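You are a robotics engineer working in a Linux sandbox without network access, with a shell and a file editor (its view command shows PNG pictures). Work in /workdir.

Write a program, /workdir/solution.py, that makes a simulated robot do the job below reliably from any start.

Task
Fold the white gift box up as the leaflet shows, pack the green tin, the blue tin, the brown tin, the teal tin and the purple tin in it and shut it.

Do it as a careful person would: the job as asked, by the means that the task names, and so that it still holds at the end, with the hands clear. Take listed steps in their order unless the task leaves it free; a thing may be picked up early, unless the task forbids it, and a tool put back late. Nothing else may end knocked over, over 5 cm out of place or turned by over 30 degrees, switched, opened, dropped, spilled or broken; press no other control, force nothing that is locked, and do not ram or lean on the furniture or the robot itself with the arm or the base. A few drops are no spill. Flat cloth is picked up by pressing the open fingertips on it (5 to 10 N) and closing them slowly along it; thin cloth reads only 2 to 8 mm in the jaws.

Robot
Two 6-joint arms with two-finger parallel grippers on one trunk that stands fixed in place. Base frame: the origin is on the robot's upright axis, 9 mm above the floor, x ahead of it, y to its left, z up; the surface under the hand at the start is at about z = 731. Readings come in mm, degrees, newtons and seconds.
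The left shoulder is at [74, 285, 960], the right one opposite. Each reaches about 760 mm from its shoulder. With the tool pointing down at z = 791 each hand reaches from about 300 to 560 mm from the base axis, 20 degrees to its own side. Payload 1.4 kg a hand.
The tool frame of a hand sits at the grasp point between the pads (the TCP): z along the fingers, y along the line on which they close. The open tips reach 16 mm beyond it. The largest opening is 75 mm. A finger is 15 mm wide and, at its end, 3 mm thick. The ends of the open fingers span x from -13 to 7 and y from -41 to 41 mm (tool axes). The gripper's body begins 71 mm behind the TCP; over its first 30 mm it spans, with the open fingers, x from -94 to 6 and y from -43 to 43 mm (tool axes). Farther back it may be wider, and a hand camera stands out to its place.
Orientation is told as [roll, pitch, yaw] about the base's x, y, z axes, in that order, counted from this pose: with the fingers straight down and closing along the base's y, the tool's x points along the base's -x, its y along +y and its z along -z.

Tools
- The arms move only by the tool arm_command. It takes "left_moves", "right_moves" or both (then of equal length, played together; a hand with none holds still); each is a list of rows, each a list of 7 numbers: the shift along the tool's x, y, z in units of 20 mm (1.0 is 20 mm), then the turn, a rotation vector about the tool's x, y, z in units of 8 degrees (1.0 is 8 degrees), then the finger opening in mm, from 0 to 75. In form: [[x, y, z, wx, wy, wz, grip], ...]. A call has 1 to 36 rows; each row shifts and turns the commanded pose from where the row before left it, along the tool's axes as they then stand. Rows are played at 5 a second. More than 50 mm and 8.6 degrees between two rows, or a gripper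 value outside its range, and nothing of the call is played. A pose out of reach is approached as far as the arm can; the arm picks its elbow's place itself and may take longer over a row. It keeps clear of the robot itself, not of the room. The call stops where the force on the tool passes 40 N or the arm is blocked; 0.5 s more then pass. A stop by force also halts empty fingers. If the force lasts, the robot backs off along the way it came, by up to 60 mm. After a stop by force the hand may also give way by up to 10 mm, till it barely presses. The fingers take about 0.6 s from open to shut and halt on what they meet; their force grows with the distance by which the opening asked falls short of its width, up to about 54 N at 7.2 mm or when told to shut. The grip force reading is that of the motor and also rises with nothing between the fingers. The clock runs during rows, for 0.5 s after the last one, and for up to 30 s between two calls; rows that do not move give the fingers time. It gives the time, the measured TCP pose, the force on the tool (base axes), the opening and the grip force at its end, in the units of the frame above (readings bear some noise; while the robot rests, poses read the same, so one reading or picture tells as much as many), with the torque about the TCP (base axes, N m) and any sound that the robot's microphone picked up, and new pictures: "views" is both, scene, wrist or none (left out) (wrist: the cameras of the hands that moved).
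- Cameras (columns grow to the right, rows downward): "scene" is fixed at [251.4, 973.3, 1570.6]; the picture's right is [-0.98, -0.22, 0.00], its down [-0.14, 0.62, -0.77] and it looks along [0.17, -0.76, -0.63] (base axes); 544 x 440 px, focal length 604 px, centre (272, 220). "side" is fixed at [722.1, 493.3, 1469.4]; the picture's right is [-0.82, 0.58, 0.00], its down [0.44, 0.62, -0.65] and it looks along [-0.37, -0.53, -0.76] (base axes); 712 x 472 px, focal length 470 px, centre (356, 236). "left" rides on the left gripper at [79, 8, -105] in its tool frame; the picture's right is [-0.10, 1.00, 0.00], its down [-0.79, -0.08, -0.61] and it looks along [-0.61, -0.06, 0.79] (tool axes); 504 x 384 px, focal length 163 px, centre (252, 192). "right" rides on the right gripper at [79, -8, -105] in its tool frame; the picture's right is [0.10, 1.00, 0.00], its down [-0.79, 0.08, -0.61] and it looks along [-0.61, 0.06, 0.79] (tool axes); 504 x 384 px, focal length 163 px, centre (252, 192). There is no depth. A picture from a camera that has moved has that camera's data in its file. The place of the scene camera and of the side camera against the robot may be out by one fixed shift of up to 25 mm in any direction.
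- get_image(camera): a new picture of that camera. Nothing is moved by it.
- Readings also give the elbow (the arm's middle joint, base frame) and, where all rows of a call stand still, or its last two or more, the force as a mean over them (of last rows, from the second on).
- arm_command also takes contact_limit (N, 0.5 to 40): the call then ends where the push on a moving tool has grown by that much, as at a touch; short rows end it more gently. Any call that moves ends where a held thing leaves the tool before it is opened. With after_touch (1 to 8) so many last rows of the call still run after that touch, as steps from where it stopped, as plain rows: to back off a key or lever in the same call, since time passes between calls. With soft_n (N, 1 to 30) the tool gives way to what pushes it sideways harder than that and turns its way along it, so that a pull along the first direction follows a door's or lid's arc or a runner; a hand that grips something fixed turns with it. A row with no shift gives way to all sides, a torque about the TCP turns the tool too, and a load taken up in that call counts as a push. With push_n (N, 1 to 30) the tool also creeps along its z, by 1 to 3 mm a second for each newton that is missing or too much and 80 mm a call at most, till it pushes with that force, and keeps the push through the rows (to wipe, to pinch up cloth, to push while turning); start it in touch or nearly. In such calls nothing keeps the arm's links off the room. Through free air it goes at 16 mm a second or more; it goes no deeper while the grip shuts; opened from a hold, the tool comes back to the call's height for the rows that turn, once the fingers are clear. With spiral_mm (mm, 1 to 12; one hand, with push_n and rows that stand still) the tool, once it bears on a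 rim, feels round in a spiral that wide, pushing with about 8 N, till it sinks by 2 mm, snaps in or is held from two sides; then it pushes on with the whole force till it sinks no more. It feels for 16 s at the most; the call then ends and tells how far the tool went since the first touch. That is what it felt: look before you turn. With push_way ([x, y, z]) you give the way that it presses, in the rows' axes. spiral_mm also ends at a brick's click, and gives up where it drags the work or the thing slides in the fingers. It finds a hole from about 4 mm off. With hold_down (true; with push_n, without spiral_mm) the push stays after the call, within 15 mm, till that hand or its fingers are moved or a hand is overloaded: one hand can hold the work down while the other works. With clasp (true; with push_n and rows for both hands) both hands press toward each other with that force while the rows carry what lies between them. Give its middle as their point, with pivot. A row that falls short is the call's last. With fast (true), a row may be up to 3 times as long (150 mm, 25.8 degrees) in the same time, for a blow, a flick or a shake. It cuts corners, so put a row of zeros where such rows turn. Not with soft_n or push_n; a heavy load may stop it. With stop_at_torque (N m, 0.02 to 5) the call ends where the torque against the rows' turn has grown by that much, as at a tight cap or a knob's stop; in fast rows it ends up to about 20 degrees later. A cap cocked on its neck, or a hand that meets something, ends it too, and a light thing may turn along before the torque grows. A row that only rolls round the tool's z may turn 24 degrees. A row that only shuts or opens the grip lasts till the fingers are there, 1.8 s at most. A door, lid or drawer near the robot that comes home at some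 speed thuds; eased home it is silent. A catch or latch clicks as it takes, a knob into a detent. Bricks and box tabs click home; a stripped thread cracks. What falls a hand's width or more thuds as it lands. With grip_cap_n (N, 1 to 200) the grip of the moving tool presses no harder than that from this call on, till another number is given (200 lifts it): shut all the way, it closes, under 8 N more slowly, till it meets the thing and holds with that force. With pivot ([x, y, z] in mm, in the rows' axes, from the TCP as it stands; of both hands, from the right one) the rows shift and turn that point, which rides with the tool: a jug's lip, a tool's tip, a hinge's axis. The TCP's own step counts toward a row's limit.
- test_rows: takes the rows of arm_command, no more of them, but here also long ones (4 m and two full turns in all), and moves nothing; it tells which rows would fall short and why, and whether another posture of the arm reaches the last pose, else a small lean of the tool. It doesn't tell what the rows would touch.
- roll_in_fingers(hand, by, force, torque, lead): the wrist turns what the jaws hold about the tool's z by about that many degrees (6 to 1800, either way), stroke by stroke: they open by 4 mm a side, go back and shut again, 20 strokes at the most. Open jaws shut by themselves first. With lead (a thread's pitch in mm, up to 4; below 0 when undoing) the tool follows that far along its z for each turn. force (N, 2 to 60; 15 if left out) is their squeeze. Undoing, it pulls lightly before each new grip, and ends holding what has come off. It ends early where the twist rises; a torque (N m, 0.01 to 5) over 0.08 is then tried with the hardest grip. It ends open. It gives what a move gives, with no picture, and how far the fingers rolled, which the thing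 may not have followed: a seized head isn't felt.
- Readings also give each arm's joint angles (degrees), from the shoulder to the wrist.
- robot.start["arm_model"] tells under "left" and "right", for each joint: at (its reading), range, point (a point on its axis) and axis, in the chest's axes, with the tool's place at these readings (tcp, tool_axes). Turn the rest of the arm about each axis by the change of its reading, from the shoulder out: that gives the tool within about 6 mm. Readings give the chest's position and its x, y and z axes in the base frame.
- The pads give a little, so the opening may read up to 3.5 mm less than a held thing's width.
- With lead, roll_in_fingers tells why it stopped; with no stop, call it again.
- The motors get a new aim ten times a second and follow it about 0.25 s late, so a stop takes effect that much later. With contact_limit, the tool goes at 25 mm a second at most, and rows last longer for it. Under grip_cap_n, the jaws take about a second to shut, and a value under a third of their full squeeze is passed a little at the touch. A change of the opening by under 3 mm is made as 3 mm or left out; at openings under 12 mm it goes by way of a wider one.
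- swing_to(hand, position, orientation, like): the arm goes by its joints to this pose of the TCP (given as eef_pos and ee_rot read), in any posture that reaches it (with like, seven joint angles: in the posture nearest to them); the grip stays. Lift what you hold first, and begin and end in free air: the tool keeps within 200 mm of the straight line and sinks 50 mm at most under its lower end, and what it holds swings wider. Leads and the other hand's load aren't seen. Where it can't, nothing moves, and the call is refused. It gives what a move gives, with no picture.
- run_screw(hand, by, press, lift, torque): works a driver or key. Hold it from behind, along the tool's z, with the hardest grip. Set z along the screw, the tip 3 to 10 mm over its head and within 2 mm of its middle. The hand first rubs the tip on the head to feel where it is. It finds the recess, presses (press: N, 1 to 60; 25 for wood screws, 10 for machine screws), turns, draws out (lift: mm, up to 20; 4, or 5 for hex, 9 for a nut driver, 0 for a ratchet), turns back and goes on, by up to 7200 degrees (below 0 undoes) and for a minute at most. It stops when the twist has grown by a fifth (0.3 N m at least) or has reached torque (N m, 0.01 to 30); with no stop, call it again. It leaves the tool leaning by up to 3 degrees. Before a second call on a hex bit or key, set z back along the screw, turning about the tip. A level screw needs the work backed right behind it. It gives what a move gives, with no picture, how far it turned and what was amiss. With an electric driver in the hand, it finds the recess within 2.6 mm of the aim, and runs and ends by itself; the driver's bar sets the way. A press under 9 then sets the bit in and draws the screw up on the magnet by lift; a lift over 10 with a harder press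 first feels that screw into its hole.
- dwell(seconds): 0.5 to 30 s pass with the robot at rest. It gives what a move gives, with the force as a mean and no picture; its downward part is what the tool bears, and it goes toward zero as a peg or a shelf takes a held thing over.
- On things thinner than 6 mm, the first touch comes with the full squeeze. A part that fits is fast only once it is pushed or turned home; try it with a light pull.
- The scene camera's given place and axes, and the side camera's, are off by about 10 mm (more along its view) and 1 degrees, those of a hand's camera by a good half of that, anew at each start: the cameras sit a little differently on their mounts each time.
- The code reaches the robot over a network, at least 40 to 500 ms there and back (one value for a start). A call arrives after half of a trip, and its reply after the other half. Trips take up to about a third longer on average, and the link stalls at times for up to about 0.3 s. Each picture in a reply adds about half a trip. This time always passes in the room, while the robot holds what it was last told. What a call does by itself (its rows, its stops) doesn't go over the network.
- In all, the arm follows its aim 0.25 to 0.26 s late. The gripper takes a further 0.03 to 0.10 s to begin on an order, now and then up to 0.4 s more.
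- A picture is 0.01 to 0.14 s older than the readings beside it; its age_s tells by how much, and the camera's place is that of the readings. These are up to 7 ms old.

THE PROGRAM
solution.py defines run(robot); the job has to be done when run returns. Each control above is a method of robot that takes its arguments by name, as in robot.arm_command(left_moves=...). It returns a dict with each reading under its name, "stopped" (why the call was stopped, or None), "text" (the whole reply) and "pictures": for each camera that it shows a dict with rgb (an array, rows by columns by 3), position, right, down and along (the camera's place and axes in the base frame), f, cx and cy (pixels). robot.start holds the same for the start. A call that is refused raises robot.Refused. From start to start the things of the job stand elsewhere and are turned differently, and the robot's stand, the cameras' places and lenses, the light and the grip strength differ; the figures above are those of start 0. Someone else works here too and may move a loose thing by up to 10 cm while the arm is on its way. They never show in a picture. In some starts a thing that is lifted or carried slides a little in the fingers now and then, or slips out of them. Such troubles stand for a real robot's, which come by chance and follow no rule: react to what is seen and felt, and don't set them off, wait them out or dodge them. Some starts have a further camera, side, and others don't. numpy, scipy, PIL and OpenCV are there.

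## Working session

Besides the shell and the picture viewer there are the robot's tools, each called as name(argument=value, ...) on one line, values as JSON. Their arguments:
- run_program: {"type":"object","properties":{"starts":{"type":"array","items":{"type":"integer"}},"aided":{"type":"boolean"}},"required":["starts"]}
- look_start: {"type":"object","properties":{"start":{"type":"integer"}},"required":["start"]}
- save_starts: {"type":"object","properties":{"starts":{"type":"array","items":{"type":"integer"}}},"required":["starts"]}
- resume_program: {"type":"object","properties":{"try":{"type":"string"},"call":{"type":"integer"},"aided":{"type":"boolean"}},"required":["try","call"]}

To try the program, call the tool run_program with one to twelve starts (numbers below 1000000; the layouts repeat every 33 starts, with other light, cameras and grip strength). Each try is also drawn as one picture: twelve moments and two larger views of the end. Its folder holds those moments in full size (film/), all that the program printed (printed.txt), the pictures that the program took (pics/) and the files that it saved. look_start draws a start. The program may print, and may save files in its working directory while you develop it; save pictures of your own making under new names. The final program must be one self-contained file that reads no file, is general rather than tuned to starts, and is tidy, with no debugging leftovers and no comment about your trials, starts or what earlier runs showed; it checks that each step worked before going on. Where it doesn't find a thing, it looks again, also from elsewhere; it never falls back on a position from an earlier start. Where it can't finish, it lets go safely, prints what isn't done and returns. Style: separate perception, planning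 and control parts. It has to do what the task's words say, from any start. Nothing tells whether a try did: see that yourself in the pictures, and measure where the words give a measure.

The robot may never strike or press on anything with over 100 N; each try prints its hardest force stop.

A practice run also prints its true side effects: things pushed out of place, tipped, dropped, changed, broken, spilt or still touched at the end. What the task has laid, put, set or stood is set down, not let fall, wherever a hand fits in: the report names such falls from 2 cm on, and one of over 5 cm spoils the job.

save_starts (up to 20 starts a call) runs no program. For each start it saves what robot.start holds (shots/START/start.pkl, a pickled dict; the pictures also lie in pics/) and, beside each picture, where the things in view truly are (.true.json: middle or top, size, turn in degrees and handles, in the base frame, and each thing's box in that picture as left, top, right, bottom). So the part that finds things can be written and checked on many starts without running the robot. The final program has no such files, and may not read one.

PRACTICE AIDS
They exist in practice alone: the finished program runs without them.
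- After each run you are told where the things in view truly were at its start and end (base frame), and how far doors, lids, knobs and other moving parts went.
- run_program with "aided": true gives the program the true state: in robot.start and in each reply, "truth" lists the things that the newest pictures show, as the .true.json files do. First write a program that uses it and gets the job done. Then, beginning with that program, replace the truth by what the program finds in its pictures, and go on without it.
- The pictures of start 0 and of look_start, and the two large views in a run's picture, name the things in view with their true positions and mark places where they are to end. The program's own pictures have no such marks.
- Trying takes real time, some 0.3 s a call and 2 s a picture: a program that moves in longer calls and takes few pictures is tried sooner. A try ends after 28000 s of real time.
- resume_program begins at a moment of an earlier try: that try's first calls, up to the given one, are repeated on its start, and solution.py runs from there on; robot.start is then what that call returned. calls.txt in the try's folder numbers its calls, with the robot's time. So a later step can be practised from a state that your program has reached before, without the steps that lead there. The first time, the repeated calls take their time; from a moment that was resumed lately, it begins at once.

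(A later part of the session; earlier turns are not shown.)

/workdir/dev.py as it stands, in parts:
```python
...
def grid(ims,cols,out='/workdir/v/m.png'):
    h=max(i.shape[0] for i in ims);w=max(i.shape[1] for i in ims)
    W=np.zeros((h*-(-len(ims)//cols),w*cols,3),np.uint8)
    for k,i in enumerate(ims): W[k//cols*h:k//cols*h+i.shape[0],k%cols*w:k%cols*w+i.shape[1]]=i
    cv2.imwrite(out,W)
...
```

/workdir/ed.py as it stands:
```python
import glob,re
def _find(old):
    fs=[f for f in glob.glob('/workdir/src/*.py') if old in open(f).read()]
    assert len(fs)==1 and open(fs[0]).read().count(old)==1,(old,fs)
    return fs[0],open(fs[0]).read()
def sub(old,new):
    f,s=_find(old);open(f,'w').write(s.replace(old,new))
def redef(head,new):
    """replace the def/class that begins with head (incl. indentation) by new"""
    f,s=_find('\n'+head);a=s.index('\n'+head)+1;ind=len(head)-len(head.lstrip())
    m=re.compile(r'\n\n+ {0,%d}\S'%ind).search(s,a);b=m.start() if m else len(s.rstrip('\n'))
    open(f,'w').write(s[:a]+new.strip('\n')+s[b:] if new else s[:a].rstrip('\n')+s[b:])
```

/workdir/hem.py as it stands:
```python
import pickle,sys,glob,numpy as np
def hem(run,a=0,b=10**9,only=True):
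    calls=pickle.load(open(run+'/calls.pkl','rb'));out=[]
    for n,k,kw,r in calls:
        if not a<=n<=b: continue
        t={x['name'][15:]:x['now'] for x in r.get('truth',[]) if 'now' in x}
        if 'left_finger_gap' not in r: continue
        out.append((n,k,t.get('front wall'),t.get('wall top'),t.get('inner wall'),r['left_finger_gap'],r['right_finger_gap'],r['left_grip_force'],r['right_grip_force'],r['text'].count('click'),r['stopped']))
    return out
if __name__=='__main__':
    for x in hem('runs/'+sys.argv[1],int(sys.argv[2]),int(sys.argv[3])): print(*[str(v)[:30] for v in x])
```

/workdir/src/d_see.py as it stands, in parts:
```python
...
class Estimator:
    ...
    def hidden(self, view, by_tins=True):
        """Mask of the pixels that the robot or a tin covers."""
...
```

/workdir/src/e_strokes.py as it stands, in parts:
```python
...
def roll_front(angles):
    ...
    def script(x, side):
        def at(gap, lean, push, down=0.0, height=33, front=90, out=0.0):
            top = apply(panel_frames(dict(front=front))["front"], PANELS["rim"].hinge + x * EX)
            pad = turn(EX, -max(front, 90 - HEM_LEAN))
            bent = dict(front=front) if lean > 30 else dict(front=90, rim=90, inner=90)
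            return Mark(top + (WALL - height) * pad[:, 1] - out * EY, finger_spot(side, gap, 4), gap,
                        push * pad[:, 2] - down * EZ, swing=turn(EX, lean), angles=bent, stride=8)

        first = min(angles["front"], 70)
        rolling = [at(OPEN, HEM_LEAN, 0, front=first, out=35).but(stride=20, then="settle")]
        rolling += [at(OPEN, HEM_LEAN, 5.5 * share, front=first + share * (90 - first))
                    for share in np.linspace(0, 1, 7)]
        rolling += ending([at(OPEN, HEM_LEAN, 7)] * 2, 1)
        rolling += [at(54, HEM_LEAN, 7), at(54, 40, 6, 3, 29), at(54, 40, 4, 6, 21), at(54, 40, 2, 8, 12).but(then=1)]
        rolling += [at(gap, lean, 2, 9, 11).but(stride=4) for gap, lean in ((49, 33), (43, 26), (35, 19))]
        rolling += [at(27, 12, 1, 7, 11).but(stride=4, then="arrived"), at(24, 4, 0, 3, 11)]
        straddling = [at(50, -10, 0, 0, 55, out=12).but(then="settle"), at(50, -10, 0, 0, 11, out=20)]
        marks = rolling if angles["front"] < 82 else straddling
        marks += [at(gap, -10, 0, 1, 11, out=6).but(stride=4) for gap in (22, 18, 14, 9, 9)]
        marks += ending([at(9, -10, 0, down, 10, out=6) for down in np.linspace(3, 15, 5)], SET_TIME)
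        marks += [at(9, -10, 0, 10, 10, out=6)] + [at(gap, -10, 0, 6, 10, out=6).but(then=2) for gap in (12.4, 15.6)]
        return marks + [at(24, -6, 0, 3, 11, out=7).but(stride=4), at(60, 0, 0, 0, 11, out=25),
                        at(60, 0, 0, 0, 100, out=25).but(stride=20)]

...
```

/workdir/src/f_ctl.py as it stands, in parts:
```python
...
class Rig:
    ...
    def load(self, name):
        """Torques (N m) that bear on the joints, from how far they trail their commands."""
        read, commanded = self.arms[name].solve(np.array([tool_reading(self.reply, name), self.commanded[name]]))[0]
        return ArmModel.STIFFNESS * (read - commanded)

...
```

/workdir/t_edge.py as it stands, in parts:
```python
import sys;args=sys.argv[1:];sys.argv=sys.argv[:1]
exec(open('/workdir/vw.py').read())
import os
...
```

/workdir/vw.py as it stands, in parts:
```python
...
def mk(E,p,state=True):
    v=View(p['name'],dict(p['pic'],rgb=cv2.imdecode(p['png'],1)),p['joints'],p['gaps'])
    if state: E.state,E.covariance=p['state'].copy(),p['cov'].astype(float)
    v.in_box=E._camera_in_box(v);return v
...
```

resume_program(try="126_start302", call=428, aided=true)

```text
start 302: the program ran to its end; ended at 922 s after 51 calls; force stops 0; side effects: none; picture: runs/128_start302/film.png
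truly, at the start (base frame, mm): white gift box middle [378.0, 47.0, 738.0], turned -2.0 degrees; tin middle [264.0, -175.0, 750.0], turned 125.0 degrees; white gift box inside top [378.0, 49.0, 740.0], turned -2.0 degrees; tin middle [385.0, -234.0, 750.0], turned 14.0 degrees; tin middle [685.0, -129.0, 750.0], turned 140.0 degrees; tin middle [490.0, -208.0, 750.0], turned -169.0 degrees; tin middle [610.0, -216.0, 750.0], turned -102.0 degrees; white gift box left side middle [265.0, 51.0, 738.0], turned to 0.0 degrees (shut 90.0, open 0.0); white gift box left back ear middle [269.0, 169.0, 738.0], turned to 0.0 degrees (shut 90.0, open 0.0); white gift box back wall middle [382.0, 166.0, 738.0], turned to -0.0 degrees (shut 90.0, open 0.0); white gift box front wall middle [375.0, -71.0, 738.0], turned to -0.0 degrees (shut 90.0, open 0.0); white gift box left front ear middle [262.0, -69.0, 738.0], turned to 0.0 degrees (shut 90.0, open 0.0); white gift box inner wall middle [373.0, -120.0, 738.0], turned to 0.0 degrees (shut 90.0, open 0.0); white gift box right side middle [491.0, 44.0, 738.0], turned to 0.0 degrees (shut 90.0, open 0.0); white gift box wall top middle [374.0, -96.0, 738.0], turned to 0.0 degrees (shut 90.0, open 0.0); white gift box right back ear middle [495.0, 161.0, 738.0], turned to 0.0 degrees (shut 90.0, open 0.0)
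truly, at the end (base frame, mm): white gift box middle [387.0, 50.0, 738.0], turned -2.0 degrees; tin middle [264.0, -175.0, 750.0], turned 125.0 degrees; white gift box inside top [387.0, 52.0, 740.0], turned -2.0 degrees; tin middle [385.0, -234.0, 750.0], turned 14.0 degrees; tin middle [685.0, -129.0, 750.0], turned 140.0 degrees; tin middle [490.0, -208.0, 750.0], turned -169.0 degrees; tin middle [610.0, -216.0, 750.0], turned -102.0 degrees; driftwood stick middle [289.0, -392.0, 745.0], turned -97.0 degrees; driftwood stick middle [347.0, -411.0, 745.0], turned -96.0 degrees; white gift box left lid wing middle [293.0, 288.0, 739.0], turned to 1.3 degrees (shut 90.0, open 0.0); driftwood stick middle [409.0, -390.0, 745.0], turned -92.0 degrees; white gift box lid middle [397.0, 281.0, 738.0], turned to 0.0 degrees (shut 90.0, open 0.0); white gift box lid flap middle [401.0, 390.0, 738.0], turned to 0.0 degrees (shut 90.0, open 0.0); driftwood stick middle [467.0, -428.0, 745.0], turned -100.0 degrees; white gift box left back ear middle [323.0, 150.0, 760.0], turned to 81.5 degrees (shut 90.0, open 0.0); white gift box back wall middle [392.0, 168.0, 738.0], turned to -0.0 degrees (shut 90.0, open 0.0)
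truly, parts that move: white gift box left side turns from 90 (shut) to 0 (open) degrees: 0 at the start, 0 to 89.2 on the way, 88.7 at the end; white gift box left back ear turns from 90 (shut) to 0 (open) degrees: 0 at the start, 0 to 81.6 on the way, 81.5 at the end; white gift box back wall turns from 90 (shut) to 0 (open) degrees: -0 at the start, -0 to -0 on the way, -0 at the end; white gift box front wall turns from 90 (shut) to 0 (open) degrees: -0 at the start, -0 to 90.6 on the way, 89.4 at the end; white gift box left front ear turns from 90 (shut) to 0 (open) degrees: 0 at the start, 0 to 90.8 on the way, 89.5 at the end; white gift box inner wall turns from 90 (shut) to 0 (open) degrees: 0 at the start, 0 to 108.7 on the way, 97.4 at the end; white gift box right side turns from 90 (shut) to 0 (open) degrees: 0 at the start, 0 to 79.3 on the way, 79.3 at the end; white gift box wall top turns from 90 (shut) to 0 (open) degrees: 0 at the start, 0 to 93.3 on the way, 81.5 at the end
                                                                                                                                                                                                                                                                                                                                                                                                                                                                                                                                                                                                                                                                                                                                                                                                                                                                                                                                                                                                                                                                                                                                                                                                                                                                                                                                                                                                                                             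                                                                                                                                                                                                                                                                                                                                                                                                                                                                                                                                                                                                                                                                                                                                                                                                                                                                                                                                                                                                                                                                                                                                                     .
```

```bash
cd /workdir && cut -c1-220 runs/128_start302/printed.txt | head; python3 hem.py 128_start302 460 476
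```

```text
11 rolling the front wall over #428
    l[-94 60](-90,30,1) #431 
     miss [-1.4 -3.1  6.4]
   !! 464 ['heard: click, click']
    r[-50 -164](-0,-0,0) #446 
  check #479 box[391 50 734 -3] err[4 0 -3 -1] side+=89/79 side-=87/89 front ear+=80/90 front ear-=80/90 front=89/89 rim=82/82 inner=98/97
12 pressing the tabs home #479
END 98s 193M cpu 8s calls 479 views 6 every row is in reach
                                                                                                                                                                                                                            
461 arm_command 90.6 72.2 107.9 2.1 11.1 56.3 27.5 0 None
462 dwell 90.6 72.3 107.9 2.1 11.1 55.6 27.1 0 None
464 arm_command 89.4 81.5 97.7 2.1 16.0 56.0 0.0 2 None
465 dwell 89.4 81.5 97.7 2.1 16.0 55.7 0.0 0 None
467 arm_command 89.4 81.5 97.4 2.1 59.9 55.9 0.0 0 None
469 arm_command 89.4 81.5 97.4 2.1 59.9 56.1 0.1 0 None
471 arm_command 89.4 81.5 97.4 2.1 74.6 56.5 0.0 0 None
473 arm_command None 81.5 97.4 18.1 74.6 0.1 0.0 0 None
475 arm_command None None None 75.0 74.6 0.0 0.0 0 None
```

resume_program(try="126_start302", call=479, aided=true)

```text
start 302: the program ran to its end; ended at 1030 s after 71 calls; force stops 0; side effects: none; picture: runs/129_start302/film.png
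truly, at the start (base frame, mm): white gift box middle [378.0, 47.0, 738.0], turned -2.0 degrees; tin middle [264.0, -175.0, 750.0], turned 125.0 degrees; white gift box inside top [378.0, 49.0, 740.0], turned -2.0 degrees; tin middle [385.0, -234.0, 750.0], turned 14.0 degrees; tin middle [685.0, -129.0, 750.0], turned 140.0 degrees; tin middle [490.0, -208.0, 750.0], turned -169.0 degrees; tin middle [610.0, -216.0, 750.0], turned -102.0 degrees; white gift box left side middle [265.0, 51.0, 738.0], turned to 0.0 degrees (shut 90.0, open 0.0); white gift box left back ear middle [269.0, 169.0, 738.0], turned to 0.0 degrees (shut 90.0, open 0.0); white gift box back wall middle [382.0, 166.0, 738.0], turned to -0.0 degrees (shut 90.0, open 0.0); white gift box front wall middle [375.0, -71.0, 738.0], turned to -0.0 degrees (shut 90.0, open 0.0); white gift box left front ear middle [262.0, -69.0, 738.0], turned to 0.0 degrees (shut 90.0, open 0.0); white gift box inner wall middle [373.0, -120.0, 738.0], turned to 0.0 degrees (shut 90.0, open 0.0); white gift box right side middle [491.0, 44.0, 738.0], turned to 0.0 degrees (shut 90.0, open 0.0); white gift box wall top middle [374.0, -96.0, 738.0], turned to 0.0 degrees (shut 90.0, open 0.0); white gift box right back ear middle [495.0, 161.0, 738.0], turned to 0.0 degrees (shut 90.0, open 0.0)
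truly, at the end (base frame, mm): white gift box middle [391.0, 50.0, 738.0], turned -2.0 degrees; tin middle [264.0, -175.0, 750.0], turned 125.0 degrees; white gift box inside top [391.0, 51.0, 740.0], turned -2.0 degrees; tin middle [385.0, -234.0, 750.0], turned 14.0 degrees; tin middle [685.0, -129.0, 750.0], turned 140.0 degrees; tin middle [490.0, -208.0, 750.0], turned -169.0 degrees; tin middle [610.0, -216.0, 750.0], turned -102.0 degrees; driftwood stick middle [289.0, -392.0, 745.0], turned -97.0 degrees; driftwood stick middle [347.0, -411.0, 745.0], turned -96.0 degrees; white gift box left lid wing middle [297.0, 288.0, 739.0], turned to 1.3 degrees (shut 90.0, open 0.0); driftwood stick middle [409.0, -390.0, 745.0], turned -92.0 degrees; white gift box lid middle [400.0, 281.0, 738.0], turned to 0.2 degrees (shut 90.0, open 0.0); white gift box lid flap middle [405.0, 389.0, 738.0], turned to 0.0 degrees (shut 90.0, open 0.0); driftwood stick middle [467.0, -428.0, 745.0], turned -100.0 degrees; white gift box left back ear middle [327.0, 149.0, 760.0], turned to 81.5 degrees (shut 90.0, open 0.0); white gift box back wall middle [396.0, 168.0, 738.0], turned to -0.2 degrees (shut 90.0, open 0.0)
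truly, parts that move: white gift box left side turns from 90 (shut) to 0 (open) degrees: 0 at the start, 0 to 89.4 on the way, 88.7 at the end; white gift box left back ear turns from 90 (shut) to 0 (open) degrees: 0 at the start, 0 to 81.6 on the way, 81.5 at the end; white gift box back wall turns from 90 (shut) to 0 (open) degrees: -0 at the start, -0.3 to 0.1 on the way, -0.2 at the end; white gift box front wall turns from 90 (shut) to 0 (open) degrees: -0 at the start, -0 to 90.7 on the way, 89.4 at the end; white gift box left front ear turns from 90 (shut) to 0 (open) degrees: 0 at the start, 0 to 91.6 on the way, 89.5 at the end; white gift box inner wall turns from 90 (shut) to 0 (open) degrees: 0 at the start, 0 to 110.8 on the way, 98.4 at the end; white gift box right side turns from 90 (shut) to 0 (open) degrees: 0 at the start, 0 to 88.7 on the way, 88.7 at the end; white gift box wall top turns from 90 (shut) to 0 (open) degrees: 0 at the start, 0 to 94.5 on the way, 80.5 at the end
                                                                                                                                                                                                                                                                                                                                                                                                                                                                                                                                                                                                                                                                                                                                                                                                                                                                                                                                                                                                                                                                                                                                                                                                                                                                                                                                                                                                                                        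                                                                                                                                                                                                                                                                                                                                                                                                                                                                                                                                                                                                                                                                                                                                                                                                                                                                                                                                                                                                                                                                                                                                                          .
```

```bash
cd /workdir && python3 hem.py 128_start302 455 466; cut -c1-220 runs/129_start302/printed.txt | head -12; python3 hem.py 129_start302 520 545; python3 - <<'E'
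import pickle
for run,a,b in (('128_start302',458,466),):
    for n,k,kw,r in pickle.load(open(f'/workdir/runs/{run}/calls.pkl','rb')):
        if a<=n<=b and k=='arm_command': print(n,[round(x[6],1) for x in kw['right_moves']], [l for l in r['text'].split('\n') if 'taken' in l or 'open' in l])
E
```

```text
456 arm_command 88.3 93.2 59.2 2.1 28.1 56.0 1.5 0 None
458 arm_command 90.6 71.5 108.7 2.1 11.1 55.6 27.5 0 None
459 dwell 90.6 72.1 108.1 2.1 11.1 56.2 27.4 0 None
461 arm_command 90.6 72.2 107.9 2.1 11.1 56.3 27.5 0 None
462 dwell 90.6 72.3 107.9 2.1 11.1 55.6 27.1 0 None
464 arm_command 89.4 81.5 97.7 2.1 16.0 56.0 0.0 2 None
465 dwell 89.4 81.5 97.7 2.1 16.0 55.7 0.0 0 None
12 pressing the tabs home #479
     miss [-0.3 -0.7 -2. ]
    r[-50 -92](90,-0,0) #482 
  check #503 box[393 49 735 -3] err[5 0 -2 0] side+=88/88 side-=87/88 front ear+=82/90 front ear-=85/90 front=90/90 rim=81/71 inner=99/106
    l[-92 60](-90,30,1) #506 
   !! 532 ['heard: click, click']
    r[-50 -108](-0,-0,0) #521 
  check #550 box[395 50 735 -2] err[4 -0 -2 -0] side+=89/89 side-=86/89 front ear+=81/90 front ear-=80/90 front=89/89 rim=82/80 inner=98/98
END 128s 191M cpu 15s calls 550 views 11 every row is in reach
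                                                                                                                                                                                                                            
520 arm_command 89.5 70.2 106.3 2.1 49.9 56.2 0.1 0 None
523 arm_command 89.5 70.2 106.2 2.0 49.9 56.1 0.0 0 None
525 arm_command 89.5 70.2 106.2 2.0 49.9 56.1 0.1 0 None
527 arm_command 89.5 70.2 106.1 2.0 49.9 55.9 0.0 0 None
529 arm_command 90.6 69.7 110.4 2.1 12.0 56.3 34.5 0 None
530 dwell 90.6 70.3 109.8 2.1 12.0 55.8 34.4 0 None
532 arm_command 90.4 80.7 99.8 2.1 13.3 55.9 7.3 2 None
533 dwell 90.6 80.7 99.8 2.1 13.1 56.3 6.5 0 None
535 arm_command 89.5 80.5 98.7 2.1 16.1 55.2 0.1 0 None
536 dwell 89.5 80.5 98.7 2.1 16.1 55.6 0.0 0 None
538 arm_command 89.4 80.5 98.4 2.1 60.5 56.1 0.1 0 None
540 arm_command 89.4 80.5 98.4 2.1 60.5 56.4 0.1 0 None
542 arm_command 89.4 80.5 98.4 2.0 75.0 55.4 0.0 0 None
544 arm_command None 80.5 None 17.9 75.0 0.2 0.0 0 None
458 [25.5, 24.0, 23.0, 22.0, 18.0, 14.0, 11.5, 9.0, 9.0, 9.0, 9.0, 9.0, 9.0, 9.0] []
461 [9.0, 12.4] []
464 [15.6] []
```

```bash
cd /workdir && python3 - <<'E'
exec(open('/workdir/ed.py').read())
sub('for gap in (12.4, 15.6)]','for gap in (13, 14.5)]')
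E
cat vw.py; cat src/d_seeb.py src/d_seec.py; sed -n 280,325p src/d_see.py
```

```text
exec(open('/workdir/dev.py').read())
def load(run):
    d=sorted(glob.glob(f'/workdir/runs/{run}*'))[0] if not run.startswith('/') else run
    start,vs=pickle.load(open(d+'/views.pkl','rb'));return Estimator({h:ArmModel(h,start) for h in HANDS}),vs
def mk(E,p,state=True):
    v=View(p['name'],dict(p['pic'],rgb=cv2.imdecode(p['png'],1)),p['joints'],p['gaps'])
    if state: E.state,E.covariance=p['state'].copy(),p['cov'].astype(float)
    v.in_box=E._camera_in_box(v);return v
def draw(E,v,angles=None,size=420,names=None,pad=25):
    a={**E.angles(),**(angles or {})};o=E._outline(v,E.hidden(v),v.in_box,a.values());F=panel_frames(a)
    P=v.project(apply(inverse(v.in_box),np.vstack([apply(F[n],PANELS[n].outline) for n in names or PANELS])));H,W=v.grey.shape
    lo=np.clip(P.min(0)-pad,0,(W-20,H-20)).astype(int);hi=np.clip(P.max(0)+pad,lo+19,(W,H)).astype(int);k=size/(hi-lo).max()
    I=cv2.resize(v.rgb[lo[1]:hi[1],lo[0]:hi[0],::-1],None,fx=k,fy=k,interpolation=cv2.INTER_CUBIC)
    for p,c in zip(o.pixels,o.on_card): cv2.circle(I,tuple(int(round(x)) for x in (p-lo+.5)*k-.5),0 if size<400 else 1,(255,100,0) if c else (0,255,0),-1)
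    return I
if __name__=='__main__' and len(sys.argv)>2:
    E,vs=load(sys.argv[1]);a,b=map(int,sys.argv[2:4]);ims=[];names=sys.argv[4].split(',') if len(sys.argv)>4 else None
    for p in vs:
        if a<=p['n']<=b:
            v=mk(E,p);q=vs[min(p['k']+1,len(vs)-1)]
            for k,x in p['ang'].items(): E.expect_angle(k,x,2)
            S=Scene(E);S.loose,S.packed=p['loose'],p['packed'];ql=S.follow_box(v);I=draw(E,v,names=names);cv2.putText(I,f"{p['n']} {p['name']} {ql:.2f}",(3,14),0,.5,(0,255,255));ims.append(I)
    grid(ims,min(3,len(ims)))


TIN_RADIUS, TIN_HEIGHT = 25.0, 26.0
TIN_HUES = {"green": 125, "blue": 225, "brown": 22, "teal": 180, "purple": 272}
TIN_SPOTS = np.array([(x, y + 2, CARD) for x, y in ((0, 0), *product((-46, 46), (-46, 46)))])
UPRIGHT, ON_EDGE = np.eye(3), [turn(heading(direction), 90) for direction in range(0, 180, 12)]


def tin_middle(foot, tilt):
    return foot + np.interp(tilt[2, 2], (0, 1), (TIN_RADIUS, TIN_HEIGHT / 2)) * EZ


def tin_scores(view, camera, hidden, feet, colour, tilt=UPRIGHT, leeway=3.0):
    """Up to 1: how much of the outline of a tin of that colour and tilt a picture shows at each place."""
    around, axis = heading(np.arange(0, 360, 15)) @ tilt.T, tilt[:, 2]
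    rim = tin_middle(feet[:, None], tilt) + TIN_RADIUS * around
    sight = camera[:3, 3] - rim
    ends = -np.sign((sight * around).sum(-1) * (sight @ axis))[..., None] * axis
    rim += TIN_HEIGHT / 2 * ends
    outward = leeway * unit(around + ends * (1, 1, 0))
    on, beyond = view.project(apply(inverse(camera), [rim, rim + outward]).astype(np.float32))
    step = beyond - on + 1.2 * unit(beyond - on)
    toward, off = np.moveaxis(view.rgb @ heading(vec(0, 120, 240) - TIN_HUES[colour])[:, :2], -1, 0)
    likeness = masked(np.maximum(toward - 0.9 * np.abs(off), 0), hidden)
    inside = np.maximum(sample(likeness, on - step), sample(likeness, on - step / 2))
    outside = sample(likeness, on + step)
    return np.nansum(np.tanh(3 * np.maximum(0, inside - outside) / (inside + 20)), 1) / len(around)


def find_tin(estimator, view, colour, around, reach, tilt=UPRIGHT, leeway=3.0):
    """The likeliest place of a tin's foot within `reach` of a point, and its score."""
    camera, hidden = estimator.box() @ view.in_box, estimator.hidden(view, False)
    for step, extent in ((1 + leeway, reach), (1, 7)):
        feet = around + square_grid(step, extent)
        scores = tin_scores(view, camera, hidden, feet, colour, tilt, leeway)
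        around = feet[scores.argmax()]
    return np.average(feet, 0, np.exp((scores - scores.max()) / 0.02)), scores.max()


def find_tins(estimator, views, colours, feet, vacant=True):
    """Where the tins of these colours stand among the vacant places of a square grid, by the pictures together.
    Those not seen are left out."""
    size = round(np.sqrt(len(feet)))
    sights = [(view, estimator.box() @ view.in_box, estimator.hidden(view, False)) for view in views]

    def score_map(sight, colour):
        grid = np.concatenate([tin_scores(*sight, part, colour)
                               for part in np.array_split(feet, len(feet) // 4000 + 1)])
        return cv2.dilate(grid.reshape(size, size), np.ones((5, 5))).ravel()

    scores = {colour: np.reshape([score_map(sight, colour) for sight in sights], (-1, len(feet))) for colour in colours}
    found = {}
    while scores:
        votes = {colour: (each ** 4).sum(0) * vacant for colour, each in scores.items()}
        colour = max(votes, key=lambda name: votes[name].max())
        spot = votes[colour].argmax()
        seen = [(*find_tin(estimator, view, colour, feet[spot], 16), view.name in HANDS)
                for view, score in zip(views, scores.pop(colour)[:, spot]) if score > 0.55]
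        if seen:
            found[colour] = np.average([place for place, _, _ in seen], 0,
                                       [score ** 8 * (1 + 3 * close) for _, score, close in seen])
            vacant = vacant & (np.linalg.norm(feet - found[colour], axis=1) > 1.7 * TIN_RADIUS)
    return found


def tin_posture(estimator, view, colour, place, doubt):
    """The foot and tilt of a tin that a close picture shows at about this place. It stands on the bench
    unless it fits better, by more than `doubt`, as standing on another tin or lying on its edge."""
    box = estimator.box()
    eye = apply(box, view.in_box[:3, 3])
    sight = tin_middle(find_tin(estimator, view, colour, place, 48)[0], UPRIGHT) - eye

    def fit(height, tilt):
        lift = tin_middle(0, tilt)
        foot = eye + sight * (box[2, 3] + height + lift[2] - eye[2]) / sight[2] - lift
        return *find_tin(estimator, view, colour, foot, 20, tilt, 0.2), tilt

    usual = fit(CARD / 2, UPRIGHT)
    other = max([fit(TIN_HEIGHT + CARD / 2, UPRIGHT)] + [fit(CARD / 2, tilt) for tilt in ON_EDGE], key=itemgetter(1))
    return (other if other[1] > max(0.52, usual[1]) + doubt else usual)[::2]


def label_way(estimator, view, foot, tilt):
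    """The way that the patchy label of a tin on its edge faces: the longer, the more squarely an end is seen."""
    camera, middle = estimator.box() @ view.in_box, tin_middle(foot, tilt)
    facing = unit(camera[:3, 3] - middle) @ tilt[:, 2]
    ring = middle + (16 * heading(np.arange(0, 361, 20)) + np.sign(facing) * TIN_HEIGHT / 2 * EZ) @ tilt.T
    colours = sample(view.colour, view.project(apply(inverse(camera), ring)))
    changes = np.linalg.norm(np.diff(unit(colours), axis=0), axis=1)
    return tilt[:, 2] * facing ** 3 * np.sign(np.percentile(changes, 65) - 0.045)


class Bench:
    """A plan of the bench top, made while the blank lies flat: its near edge and the things that stand on it.
    Its axes have their origin on the edge in front of the robot, x across the bench."""

    CELL, CORNER, SHAPE = 5.0, vec(-100, -900, 0), (170, 340, 76)
    HEIGHT_BY_WIDTH = (0, 45, 50), (0, 90, 280)

    def __init__(self, estimator, views, tins):
        self.frame = self._near_edge(estimator, views)
        cells = np.moveaxis(np.indices(self.SHAPE[:2] + (1,))[..., 0], 0, -1)
        local = self.CORNER + self.CELL * cells
        points = apply(self.frame, local)
        ours = estimator.edges.covers(apply(inverse(estimator.box()), points))
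        for tin in tins:
            ours |= np.linalg.norm(points - tin, axis=-1) < TIN_RADIUS + 6
        clear = (self._seen_bare(estimator, views, points) > 0) | ndimage.binary_dilation(ours, iterations=2)
        taken = ndimage.binary_opening(~clear & (local[..., 0] > 10) & (points[..., 0] > CHEST[1, 0] + 30),
                                       np.ones((4, 6)))
        inward = ndimage.distance_transform_edt(taken, (self.CELL, 1e4))
        solid = np.interp(inward, *self.HEIGHT_BY_WIDTH)[..., None] > self.CELL * np.arange(self.SHAPE[2])
        self.distances = ndimage.distance_transform_edt(~solid, self.CELL).astype(np.float32)

    def room(self, points):
        """How far points are from the things on the bench."""
        cells = np.rint((apply(inverse(self.frame), points) - self.CORNER) / self.CELL).astype(int)
        return self.distances[tuple(np.moveaxis(np.clip(cells, 0, np.subtract(self.SHAPE, 1)), -1, 0))]

    def inset(self, points):
        """How far points lie behind the near edge."""
        return apply(inverse(self.frame), points)[..., 0]

    def _near_edge(self, estimator, views):
        level = estimator.box()[2, 3]
        points = (square_grid(self.CELL, 500) + (400, 0, level)).reshape(201, 201, 3)
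        card = estimator.edges.covers(apply(inverse(estimator.box()), points))
        top = points[(self._seen_bare(estimator, views, points) > 1) | ndimage.binary_dilation(card)]
        best = (-np.inf, None)
        for angle in np.arange(-60, 60, 0.5):
            counts = np.histogram(top @ heading(angle), np.arange(0, 500, 2.5))[0]
            rise = np.convolve(counts, np.r_[np.ones(10), -2 * np.ones(10)], "valid")
            if rise.max() > best[0]:
                best = (rise.max(), pose(turn(EZ, angle), 2.5 * (rise.argmax() + 8) * heading(angle) + level * EZ))
        return best[1]

    @staticmethod
    def _seen_bare(estimator, views, points):
        """How many pictures show the bench's own colour at each point."""
        card = estimator.edges.covers(apply(inverse(estimator.box()), points))
        border, bare = ndimage.binary_dilation(card, iterations=6) & ~card, np.zeros(card.shape, int)
        for view in views:
            local = apply(inverse(estimator.box() @ view.in_box), points)
            tint = sample(masked(coolness(view.colour), estimator.hidden(view)), view.project(local))
            tints = [tint[region & np.isfinite(tint)] for region in (card, border)]
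            if min(map(len, tints)) > 50:
                bare += ndimage.binary_erosion(tint > np.mean([np.median(values) for values in tints]))
        return bare


POOR_FIT, GOOD_FIT = 0.38, 0.6


class Scene:
    """What is known of the box, the tins and the bench, kept up to date from pictures."""

    def __init__(self, estimator):
        self.estimator, self.bench, self.surveyed = estimator, None, []
        self.loose, self.packed, self.on_edge, self.setbacks = {}, {}, {}, []

    def tin_places(self):
        """Where the tins' feet are, in base axes."""
        return {**self.loose, **{colour: apply(self.estimator.box(), spot) for colour, spot in self.packed.items()}}

    def tins(self, without=()):
        return [place for colour, place in self.tin_places().items() if colour not in without]

    def find_blank(self, views):
        """Search the whole bench for the flat blank; says whether it was there."""
        estimator = self.estimator
        estimator.reset(estimator.blocks["place"], (400, 100, 740, 0), (1, 1, 10, 1))
        score, slide = max((estimator.search(view, 290, 180) for view in views), key=lambda found: found[0])
        estimator.expect_shift(30, 6, estimator.box() @ slide)
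        return score > 0.11

    def survey(self, views):
        """Take in pictures of the flat blank, and draw up the bench and the tins from all so far."""
        estimator = self.estimator
        for view in sorted(views, key=lambda view: -estimator.search(view, 72, 12)[0]):
            if view.name in HANDS:
                estimator.see_fingers(view)
            score, slide = estimator.search(view, 72, 12)
            if score > 0.06 and estimator.see_box(view, slide) > 0.6:
                self.surveyed.append(view)
        self.loose = find_tins(estimator, self.surveyed, TIN_HUES, self._everywhere())
        self.bench = Bench(estimator, self.surveyed, self.loose.values())

    def follow_box(self, view, without=()):
        """Take in a picture of the box where it is thought to be; gives the share of edges that fit."""
        self.estimator.clutter = tin_spheres(self.tins())
        self.estimator.expect_shift(1.5, 0.7)
        view.fit = self.estimator.see_box(view, without=without)
        return view.fit

    def other_places(self, views, reach=120, swing=45, without=()):
        """The pictures that seem to show the box elsewhere, each with the pose that it suggests."""
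        estimator, places = self.estimator, []
        estimator.clutter = tin_spheres(self.tins())
        for view in views:
            here = estimator.search(view, 0, 0, without)[0]
            there, slide = estimator.search(view, reach, swing, without)
            if there > here + 0.1:
                places.append((view, estimator.box() @ slide))
        return places

    def find_box(self, views, without=()):
        """Take in several pictures of the box; says whether it was there.
        A new place that one picture suggests has to be borne out by the others."""
        estimator = self.estimator
        state, covariance = estimator.state, estimator.covariance

        def support(leading=None, box=None):
            estimator.state, estimator.covariance = state.copy(), covariance.copy()
            if leading:
                estimator.expect_shift(25, 6, box)
            for view in sorted(views, key=lambda view: view is not leading):
                self.follow_box(view, without)
            fits = np.array([view.fit if view.fit > GOOD_FIT else self.follow_box(view, without) for view in views])
            if leading and ((fits > GOOD_FIT).sum() < 2 or self.bench.room(box[:3, 3]) < 40):
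                return -np.inf
            return np.nansum(fits - 0.5) - 0.1 * bool(leading)

        for search in ((120, 45, without), (264, 72)):
            places = self.other_places(views, *search)
            best = max([(), *places], key=lambda place: support(*place)) if places else ()
            if support(*best) > 0:
                return True
            estimator.state, estimator.covariance = state, covariance
        return False

    def read_angles(self, views, scans):
        """Take from each list of trials the one that the pictures bear out best.
        The lid isn't down while packed tins show."""
        fitting = [view for view in views if view.fit > GOOD_FIT]
        showing = sum(find_tin(self.estimator, view, colour, apply(self.estimator.box(), spot), 8)[1] > 0.7
                      for view in views for colour, spot in self.packed.items())
        for trials in scans:
            trials = [trial for trial in trials if showing < 2 or trial.get("lid", 0) < 80]
            scores = sum(self.estimator.rate_angles(view, trials) for view in fitting or views)
            for name, angle in trials[scores.argmax()].items():
                self.estimator.expect_angle(name, angle, 3)
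        for view in views:
            self.follow_box(view)

    def follow_tins(self, views):
        """Look for the loose tins that aren't where they were, and for those that are missing."""
        for colour in TIN_HUES:
            if colour in self.loose:
                if all(find_tin(self.estimator, view, colour, self.loose[colour], 16)[1] < 0.6 for view in views):
                    self.sight_tin(views, colour, self.loose[colour] + square_grid(5, 135))
            elif colour not in self.packed:
                self.sight_tin(views, colour, self._everywhere())

    def sight_tin(self, views, colour, feet):
        """Look for a tin at the places of a square grid and note where it is; says whether it was seen."""
        vacant = self.bench.inset(feet) > 15
        for other in self.tins([colour]):
            vacant &= np.linalg.norm((feet - other) * (1, 1, 2), axis=1) > 1.4 * TIN_RADIUS
        found = find_tins(self.estimator, views, [colour], feet, vacant)
        if found:
            self.note_tin(colour, found[colour])
        return bool(found)

    def examine_tin(self, view, colour):
        """Note how a tin lies in a close picture; says whether that is as it was thought to."""
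        place, before, label = self.tin_places()[colour], self.on_edge.pop(colour, 0 * EZ), 0 * EZ
        foot, tilt = tin_posture(self.estimator, view, colour, place, -0.03 if before.any() else 0.04)
        if tilt is not UPRIGHT:
            label = label_way(self.estimator, view, foot, tilt) + before @ tilt[:, 2] * tilt[:, 2]
            self.on_edge[colour] = label
        same_level = abs(foot[2] - place[2]) < 10
        self.note_tin(colour, place if same_level and tilt is UPRIGHT else foot)
        return same_level and np.linalg.norm(unit(label) - unit(before)) < 0.3

    def note_tin(self, colour, place):
        """A tin counts as packed where it stands on one of the floor's spots, as missing with no place,
        and else as loose."""
        self.loose.pop(colour, None)
        self.packed.pop(colour, None)
        if place is not None:
            inside = apply(inverse(self.estimator.box()), place)
            if np.linalg.norm(TIN_SPOTS - inside, axis=1).min() < 11 and colour not in self.on_edge:
                self.packed[colour] = inside
            else:
                self.loose[colour] = place

    def _everywhere(self):
        return apply(self.estimator.box(), (60, -100, 0)) + square_grid(5, 460)


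def tin_spheres(feet):
    return np.array([(*(foot + TIN_HEIGHT / 2 * EZ), TIN_RADIUS + 4) for foot in feet]).reshape(-1, 4)
        if view.name in HANDS:
            return self.tool(view.name, view.joints[view.name], state) @ self.mount(view.name, state)
        return view.stated @ twist(self.part((view.name, "mount"), state))

    def _camera_in_box(self, view, state=None):
        return inverse(self.box(state) @ twist(np.r_[0, 0, self.part("rock", state), 0])) @ self.camera(view, state)

    def hidden(self, view, by_tins=True):
        """Mask of the pixels that the robot or a tin covers."""
        mask = np.zeros(view.grey.shape, np.uint8)
        to_camera = inverse(self.camera(view))
        spheres = [self.clutter] * by_tins
        for name in HANDS:
            if name == view.name:
                mask |= self._own_hand(view)
            else:
                centres, radii = self.arms[name].hull(self.tool(name, view.joints[name]), view.gaps[name])
                spheres.append(np.c_[centres, radii + 5])
        spheres = np.vstack(spheres)
        centres = apply(to_camera, spheres[:, :3])
        rows, columns = mask.shape
        rays = unit(view.rays(np.stack(np.meshgrid(np.arange(2, columns, 4), np.arange(2, rows, 4)), -1)))
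        faces = (CHEST + vec([-8], [8]) - inverse(to_camera)[:3, 3])[:, None, None] / (rays @ to_camera[:3, :3] + 1e-9)
        covered = (behind_spheres(rays, centres, spheres[:, 3])
                   | (faces.min(0).max(-1, initial=0) < faces.max(0).min(-1)))
        return mask | cv2.resize(covered.astype(np.uint8), (columns, rows), interpolation=cv2.INTER_NEAREST)

    def _own_hand(self, view):
        mask = np.zeros(view.grey.shape, np.uint8)
        opening = (0, view.gaps[view.name] / 2, 0)
        tip = np.array([(7, 0, 16), (-8, 0, 16), (7, 2, 16), (7, 7, -12), (7, 0, -12), (-30, 0, -12)]) + opening
        root = np.array([(7, 7, -12), (-30, 0, -12), (7, 23, -49), (7, 25, -62), (7, 0, -62),
                         (-85, 0, -52), (-85, 24, -66)]) + opening
        body = np.array([(x, y, z) for x in (7, -94) for y in (-45, 45) for z in (-58, -85)]
                        + [(-15, y, -150) for y in (-30, 30)])
        for piece in (tip, root, tip * (1, -1, 1), root * (1, -1, 1), body):
            pixels = view.project(apply(inverse(self.mount(view.name)), piece))
            cv2.fillConvexPoly(mask, cv2.convexHull(pixels.astype(np.int32)), 1)
        return cv2.dilate(mask, np.ones((9, 9), np.uint8))

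    def see_fingers(self, view):
        """Find how a hand's camera sits on its mount from the outline of its fingers."""
        points, along = [], []
        for edge, count in enumerate((5, 12, 12, 2, 0, 6, 8)):
            a, b = self.FINGER_OUTLINE[edge:edge + 2] + (0, view.gaps[view.name] / 2, 0)
            points += [a + (k + 0.5) / count * (b - a) for k in range(count)]
```

```bash
cd /workdir && sed -n 1,60p src/b_arm.py; sed -n '/def hand_hull/,$p' src/b_arm.py; cat pl.py
```

```text
# ---------------------------------------------------------------------------
# Robot model
# ---------------------------------------------------------------------------

FINGER_END = 17.7
TIPS = (-1, 0, FINGER_END)
OPEN = 75.0
CHEST = vec((-160, -450, 800), (160, 450, 850))


def other_hand(hand):
    return HANDS[hand == "left"]


def finger_spot(side, gap, x=0.0, z=FINGER_END):
    """A point on the pad of the finger on the tool's +y (1) or -y (-1) side."""
    return vec(x, side * gap / 2, z)


class ArmModel:
    """Closed-form kinematics and a hull of spheres for one arm."""

    JOINTS = [0, 1, 3, 4, 5, 6]
    STIFFNESS = np.radians([80, 80, 80, 10, 10, 10])
    FLEX = vec(0.18, 0.035, 0.06, 0.35, 0.45, 0.4)
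    FRICTION = vec(0.15, 0.36, 0.24, 0.22, 0.2, 0.16)
    FINGER_HULL = np.array([
        (1, 1, 10, 5), (0, 2, 1, 7), (-1, 3, -12, 8), (-15, 3, -12, 7), (-1, 6, -27, 9),
        (-16, 6, -27, 9), (-30, 5, -27, 8), (-3, 9, -44, 12), (-24, 9, -44, 12), (-46, 8, -44, 11),
        (-4, 11, -60, 14), (-30, 11, -60, 14), (-55, 11, -58, 13), (-76, 10, -58, 18)], float)
    BODY_HULL = np.array(
        [(x, y, -76, 19) for x in (-12, -45, -78) for y in (-30, 0, 30)]
        + [(-44, 0, z, 32) for z in (-100, -125, -150, -175)] + [(-82, 0, -98, 18)], float)

    def __init__(self, name, start):
        model = start["arm_model"][name]
        at = np.array(model["at"])[self.JOINTS]
        points = np.array(model["point"])[self.JOINTS] + start["chest position"]
        axes = np.array(model["axis"])[self.JOINTS]
        tool = pose(Rotation.from_matrix(np.array(model["tool_axes"]).T).as_matrix(),
                    np.add(model["tcp"], start["chest position"]))
        self.limits = np.array(model["range"])[self.JOINTS]
        self.mirror = np.sign(axes[0, 2])
        self.base = vec(*points[0, :2], points[1, 2])
        out = heading(self.mirror * at[0])
        forearm = points[3] - points[2]
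        wrist = points[5] + axes[5] * ((points[4] - points[5]) @ axes[5])
        self.shoulder = (points[1] - self.base) @ out
        self.upper = np.linalg.norm(points[2] - points[1])
        self.fore = np.linalg.norm(forearm)
        self.crank = at[1] + at[2] - np.degrees(np.arctan2(forearm @ out, forearm[2]))
        self.link = np.linalg.norm(wrist - points[3])
        self.wrist = apply(inverse(tool), wrist)
        self.camera = inverse(tool_reading(start, name)) @ camera_pose(start["pictures"][name])

    @staticmethod
    def _pitched(out, degrees):
        a = np.radians(degrees)[..., None]
        return np.sin(a) * out + np.cos(a) * EZ
    def hand_hull(self, gap):
        """Spheres (x, y, z, radius) in tool axes: fingers, body and camera."""
        finger = self.FINGER_HULL + (0, gap / 2, 0, 0)
        lens = self.camera[:3, 3] - 12 * self.camera[:3, 2]
        rod = [(x, lens[1] / 2, lens[2], 9) for x in np.arange(-5, lens[0] - 15, 17)]
        return np.vstack([finger, finger * (1, -1, 1, 1), self.BODY_HULL, rod, [(*lens, 19)]])

    def hull(self, tool, gap):
        """Centres and radii of spheres around the hand (first) and the arm."""
        hand = self.hand_hull(gap)
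        _, points, axes = self.chain(self.solve(tool)[0])
        shoulder, elbow, knuckle, wrist = (points[..., i, :] for i in (1, 2, 3, 4))
        ahead = unit(knuckle - elbow)
        lift = np.cross(ahead, axes[..., 1, :])
        motor = -self.mirror * axes[..., 4, :]
        arm = [(wrist + 66 * motor, 41), ((wrist + knuckle) / 2 + 25 * motor, 38),
               (knuckle, 54), (elbow, 55), (elbow + 40 * lift + 31 * ahead, 82)]
        arm += [(knuckle + t * (elbow + 58 * lift - knuckle), max(34, 19 + 45 * t)) for t in np.arange(1, 6) / 6]
        arm += [(shoulder + t * (elbow - shoulder), 44) for t in (0.2, 0.4, 0.6, 0.8)]
        centres = np.einsum("...ij,kj->...ki", tool[..., :3, :3], hand[:, :3]) + tool[..., None, :3, 3]
        return (np.concatenate([centres, np.stack([c for c, _ in arm], -2)], -2),
                np.r_[hand[:, 3], [r for _, r in arm]])


def tool_reading(reply, name):
    rotation = Rotation.from_euler("xyz", reply[name + "_ee_rot"], degrees=True).as_matrix()
    return pose(rotation @ np.diag([-1.0, 1, -1]), reply[name + "_eef_pos"])


def camera_pose(picture):
    axes = np.column_stack([picture["right"], picture["down"], picture["along"]])
    return pose(Rotation.from_matrix(axes).as_matrix(), picture["position"])

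exec(open('/workdir/dev.py').read())
exec(open('/workdir/exp/harness.py').read().split('class Spy')[0])
def ck(run,k):
    c=pickle.load(open(f'/workdir/runs/{run}/{k}.ck','rb'));E=Estimator({h:ArmModel(h,c['start']) for h in HANDS});E.state,E.covariance=c['E']
    S=Scene(E);B=S.bench=Bench.__new__(Bench);B.frame=c['frame'];B.distances=c['dist'].astype('f4');S.loose,S.packed=c['tins'];return S,E,c
ST=folding_steps()
if __name__=='__main__' and len(sys.argv)>3:
  for run in sys.argv[3:]:
    S,E,c=ck(run,sys.argv[1]);a=E.angles();print(run,f0(E.part('place')))
    for i in range(int(sys.argv[1]),int(sys.argv[2])+1):
        try: x,h,cost=plan_step(Planner(S,angles=a),ST[i]);print('  ',i,f'{cost:.1f}',fpr(x),'|',h and fpr(h))
        except Trouble as t: print('  ',i,t)
        a={**a,**ST[i].leaves}
```

```bash
cd /workdir && cat > t_b.py <<'E'
exec(open('/workdir/vw.py').read().split("if __name__")[0])
E,vs=load('126_start317');ims=[]
for p in vs:
    if 838<=p['n']<=905: print(p['n'],p['name'],p['doing'],{k:x.round() for k,x in p['loose'].items()},p['tins'])
for p in [p for p in vs if p['name']=='right' and 838<=p['n']<=905][:1]+[p for p in vs if p['name']=='right' and 880<=p['n']<=905][:4]+[p for p in vs if p['name']=='scene' and 890<=p['n']<=910][:1]:
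    v=mk(E,p);I=v.rgb[...,::-1].copy();m=E.hidden(v,False)>0;I[m]=(I[m]*.7+(0,0,60)).astype('u1');cv2.putText(I,f"{p['n']} {p['name']}",(3,14),0,.5,(0,255,255));ims.append(cv2.resize(I,(504,384)))
grid(ims,3)
E
python3 t_b.py | cut -c1-250
```

```text
839 right packing the purple tin {'teal': array([ 602., -352.,  732.]), 'blue': array([ 213., -250.,  732.])} [[347.0, 87.0, 752.0], [213.0, -246.0, 749.0], [351.0, -11.0, 752.0], [598.0, -341.0, 749.0], [396.0, 40.0, 752.0]]
842 right packing the blue tin {'teal': array([ 602., -352.,  732.]), 'blue': array([ 213., -250.,  732.])} [[347.0, 87.0, 752.0], [213.0, -246.0, 749.0], [351.0, -11.0, 752.0], [598.0, -341.0, 749.0], [396.0, 40.0, 752.0]]
850 scene packing the blue tin {'teal': array([ 602., -352.,  732.])} [[347.0, 87.0, 752.0], [213.0, -246.0, 749.0], [351.0, -11.0, 752.0], [598.0, -341.0, 749.0], [396.0, 40.0, 752.0]]
851 right packing the blue tin {'teal': array([ 602., -352.,  732.])} [[347.0, 87.0, 752.0], [213.0, -246.0, 749.0], [351.0, -11.0, 752.0], [598.0, -341.0, 749.0], [396.0, 40.0, 752.0]]
852 left packing the blue tin {'teal': array([ 602., -352.,  732.])} [[347.0, 87.0, 752.0], [213.0, -246.0, 749.0], [351.0, -11.0, 752.0], [598.0, -341.0, 749.0], [396.0, 40.0, 752.0]]
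853 side packing the blue tin {'teal': array([ 602., -352.,  732.])} [[347.0, 87.0, 752.0], [213.0, -246.0, 749.0], [351.0, -11.0, 752.0], [598.0, -341.0, 749.0], [396.0, 40.0, 752.0]]
856 right packing the teal tin {'teal': array([ 602., -352.,  732.]), 'blue': array([ 206., -250.,  734.])} [[347.0, 87.0, 752.0], [213.0, -246.0, 749.0], [351.0, -11.0, 752.0], [598.0, -341.0, 749.0], [396.0, 40.0, 752.0]]
879 right packing the teal tin {'blue': array([ 206., -250.,  734.])} [[347.0, 87.0, 752.0], [213.0, -246.0, 749.0], [351.0, -11.0, 752.0], [440.0, -3.0, 752.0], [396.0, 40.0, 752.0]]
882 right packing the blue tin {'blue': array([ 206., -250.,  734.])} [[347.0, 87.0, 752.0], [213.0, -246.0, 749.0], [351.0, -11.0, 752.0], [440.0, -3.0, 752.0], [396.0, 40.0, 752.0]]
893 right packing the blue tin {'blue': array([ 182., -210.,  734.])} [[347.0, 87.0, 752.0], [193.0, -214.0, 749.0], [351.0, -11.0, 752.0], [440.0, -3.0, 752.0], [396.0, 40.0, 752.0]]
896 scene packing the blue tin {} [[347.0, 87.0, 752.0], [193.0, -214.0, 749.0], [351.0, -11.0, 752.0], [440.0, -3.0, 752.0], [396.0, 40.0, 752.0]]
897 right packing the blue tin {} [[347.0, 87.0, 752.0], [193.0, -214.0, 749.0], [351.0, -11.0, 752.0], [440.0, -3.0, 752.0], [396.0, 40.0, 752.0]]
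898 left packing the blue tin {} [[347.0, 87.0, 752.0], [193.0, -214.0, 749.0], [351.0, -11.0, 752.0], [440.0, -3.0, 752.0], [396.0, 40.0, 752.0]]
899 side packing the blue tin {} [[347.0, 87.0, 752.0], [193.0, -214.0, 749.0], [351.0, -11.0, 752.0], [440.0, -3.0, 752.0], [396.0, 40.0, 752.0]]
902 right packing the blue tin {'blue': array([ 188., -221.,  734.])} [[347.0, 87.0, 752.0], [193.0, -214.0, 749.0], [351.0, -11.0, 752.0], [440.0, -3.0, 752.0], [396.0, 40.0, 752.0]]
905 scene packing the blue tin {} [[347.0, 87.0, 752.0], [193.0, -214.0, 749.0], [351.0, -11.0, 752.0], [440.0, -3.0, 752.0], [396.0, 40.0, 752.0]]
```

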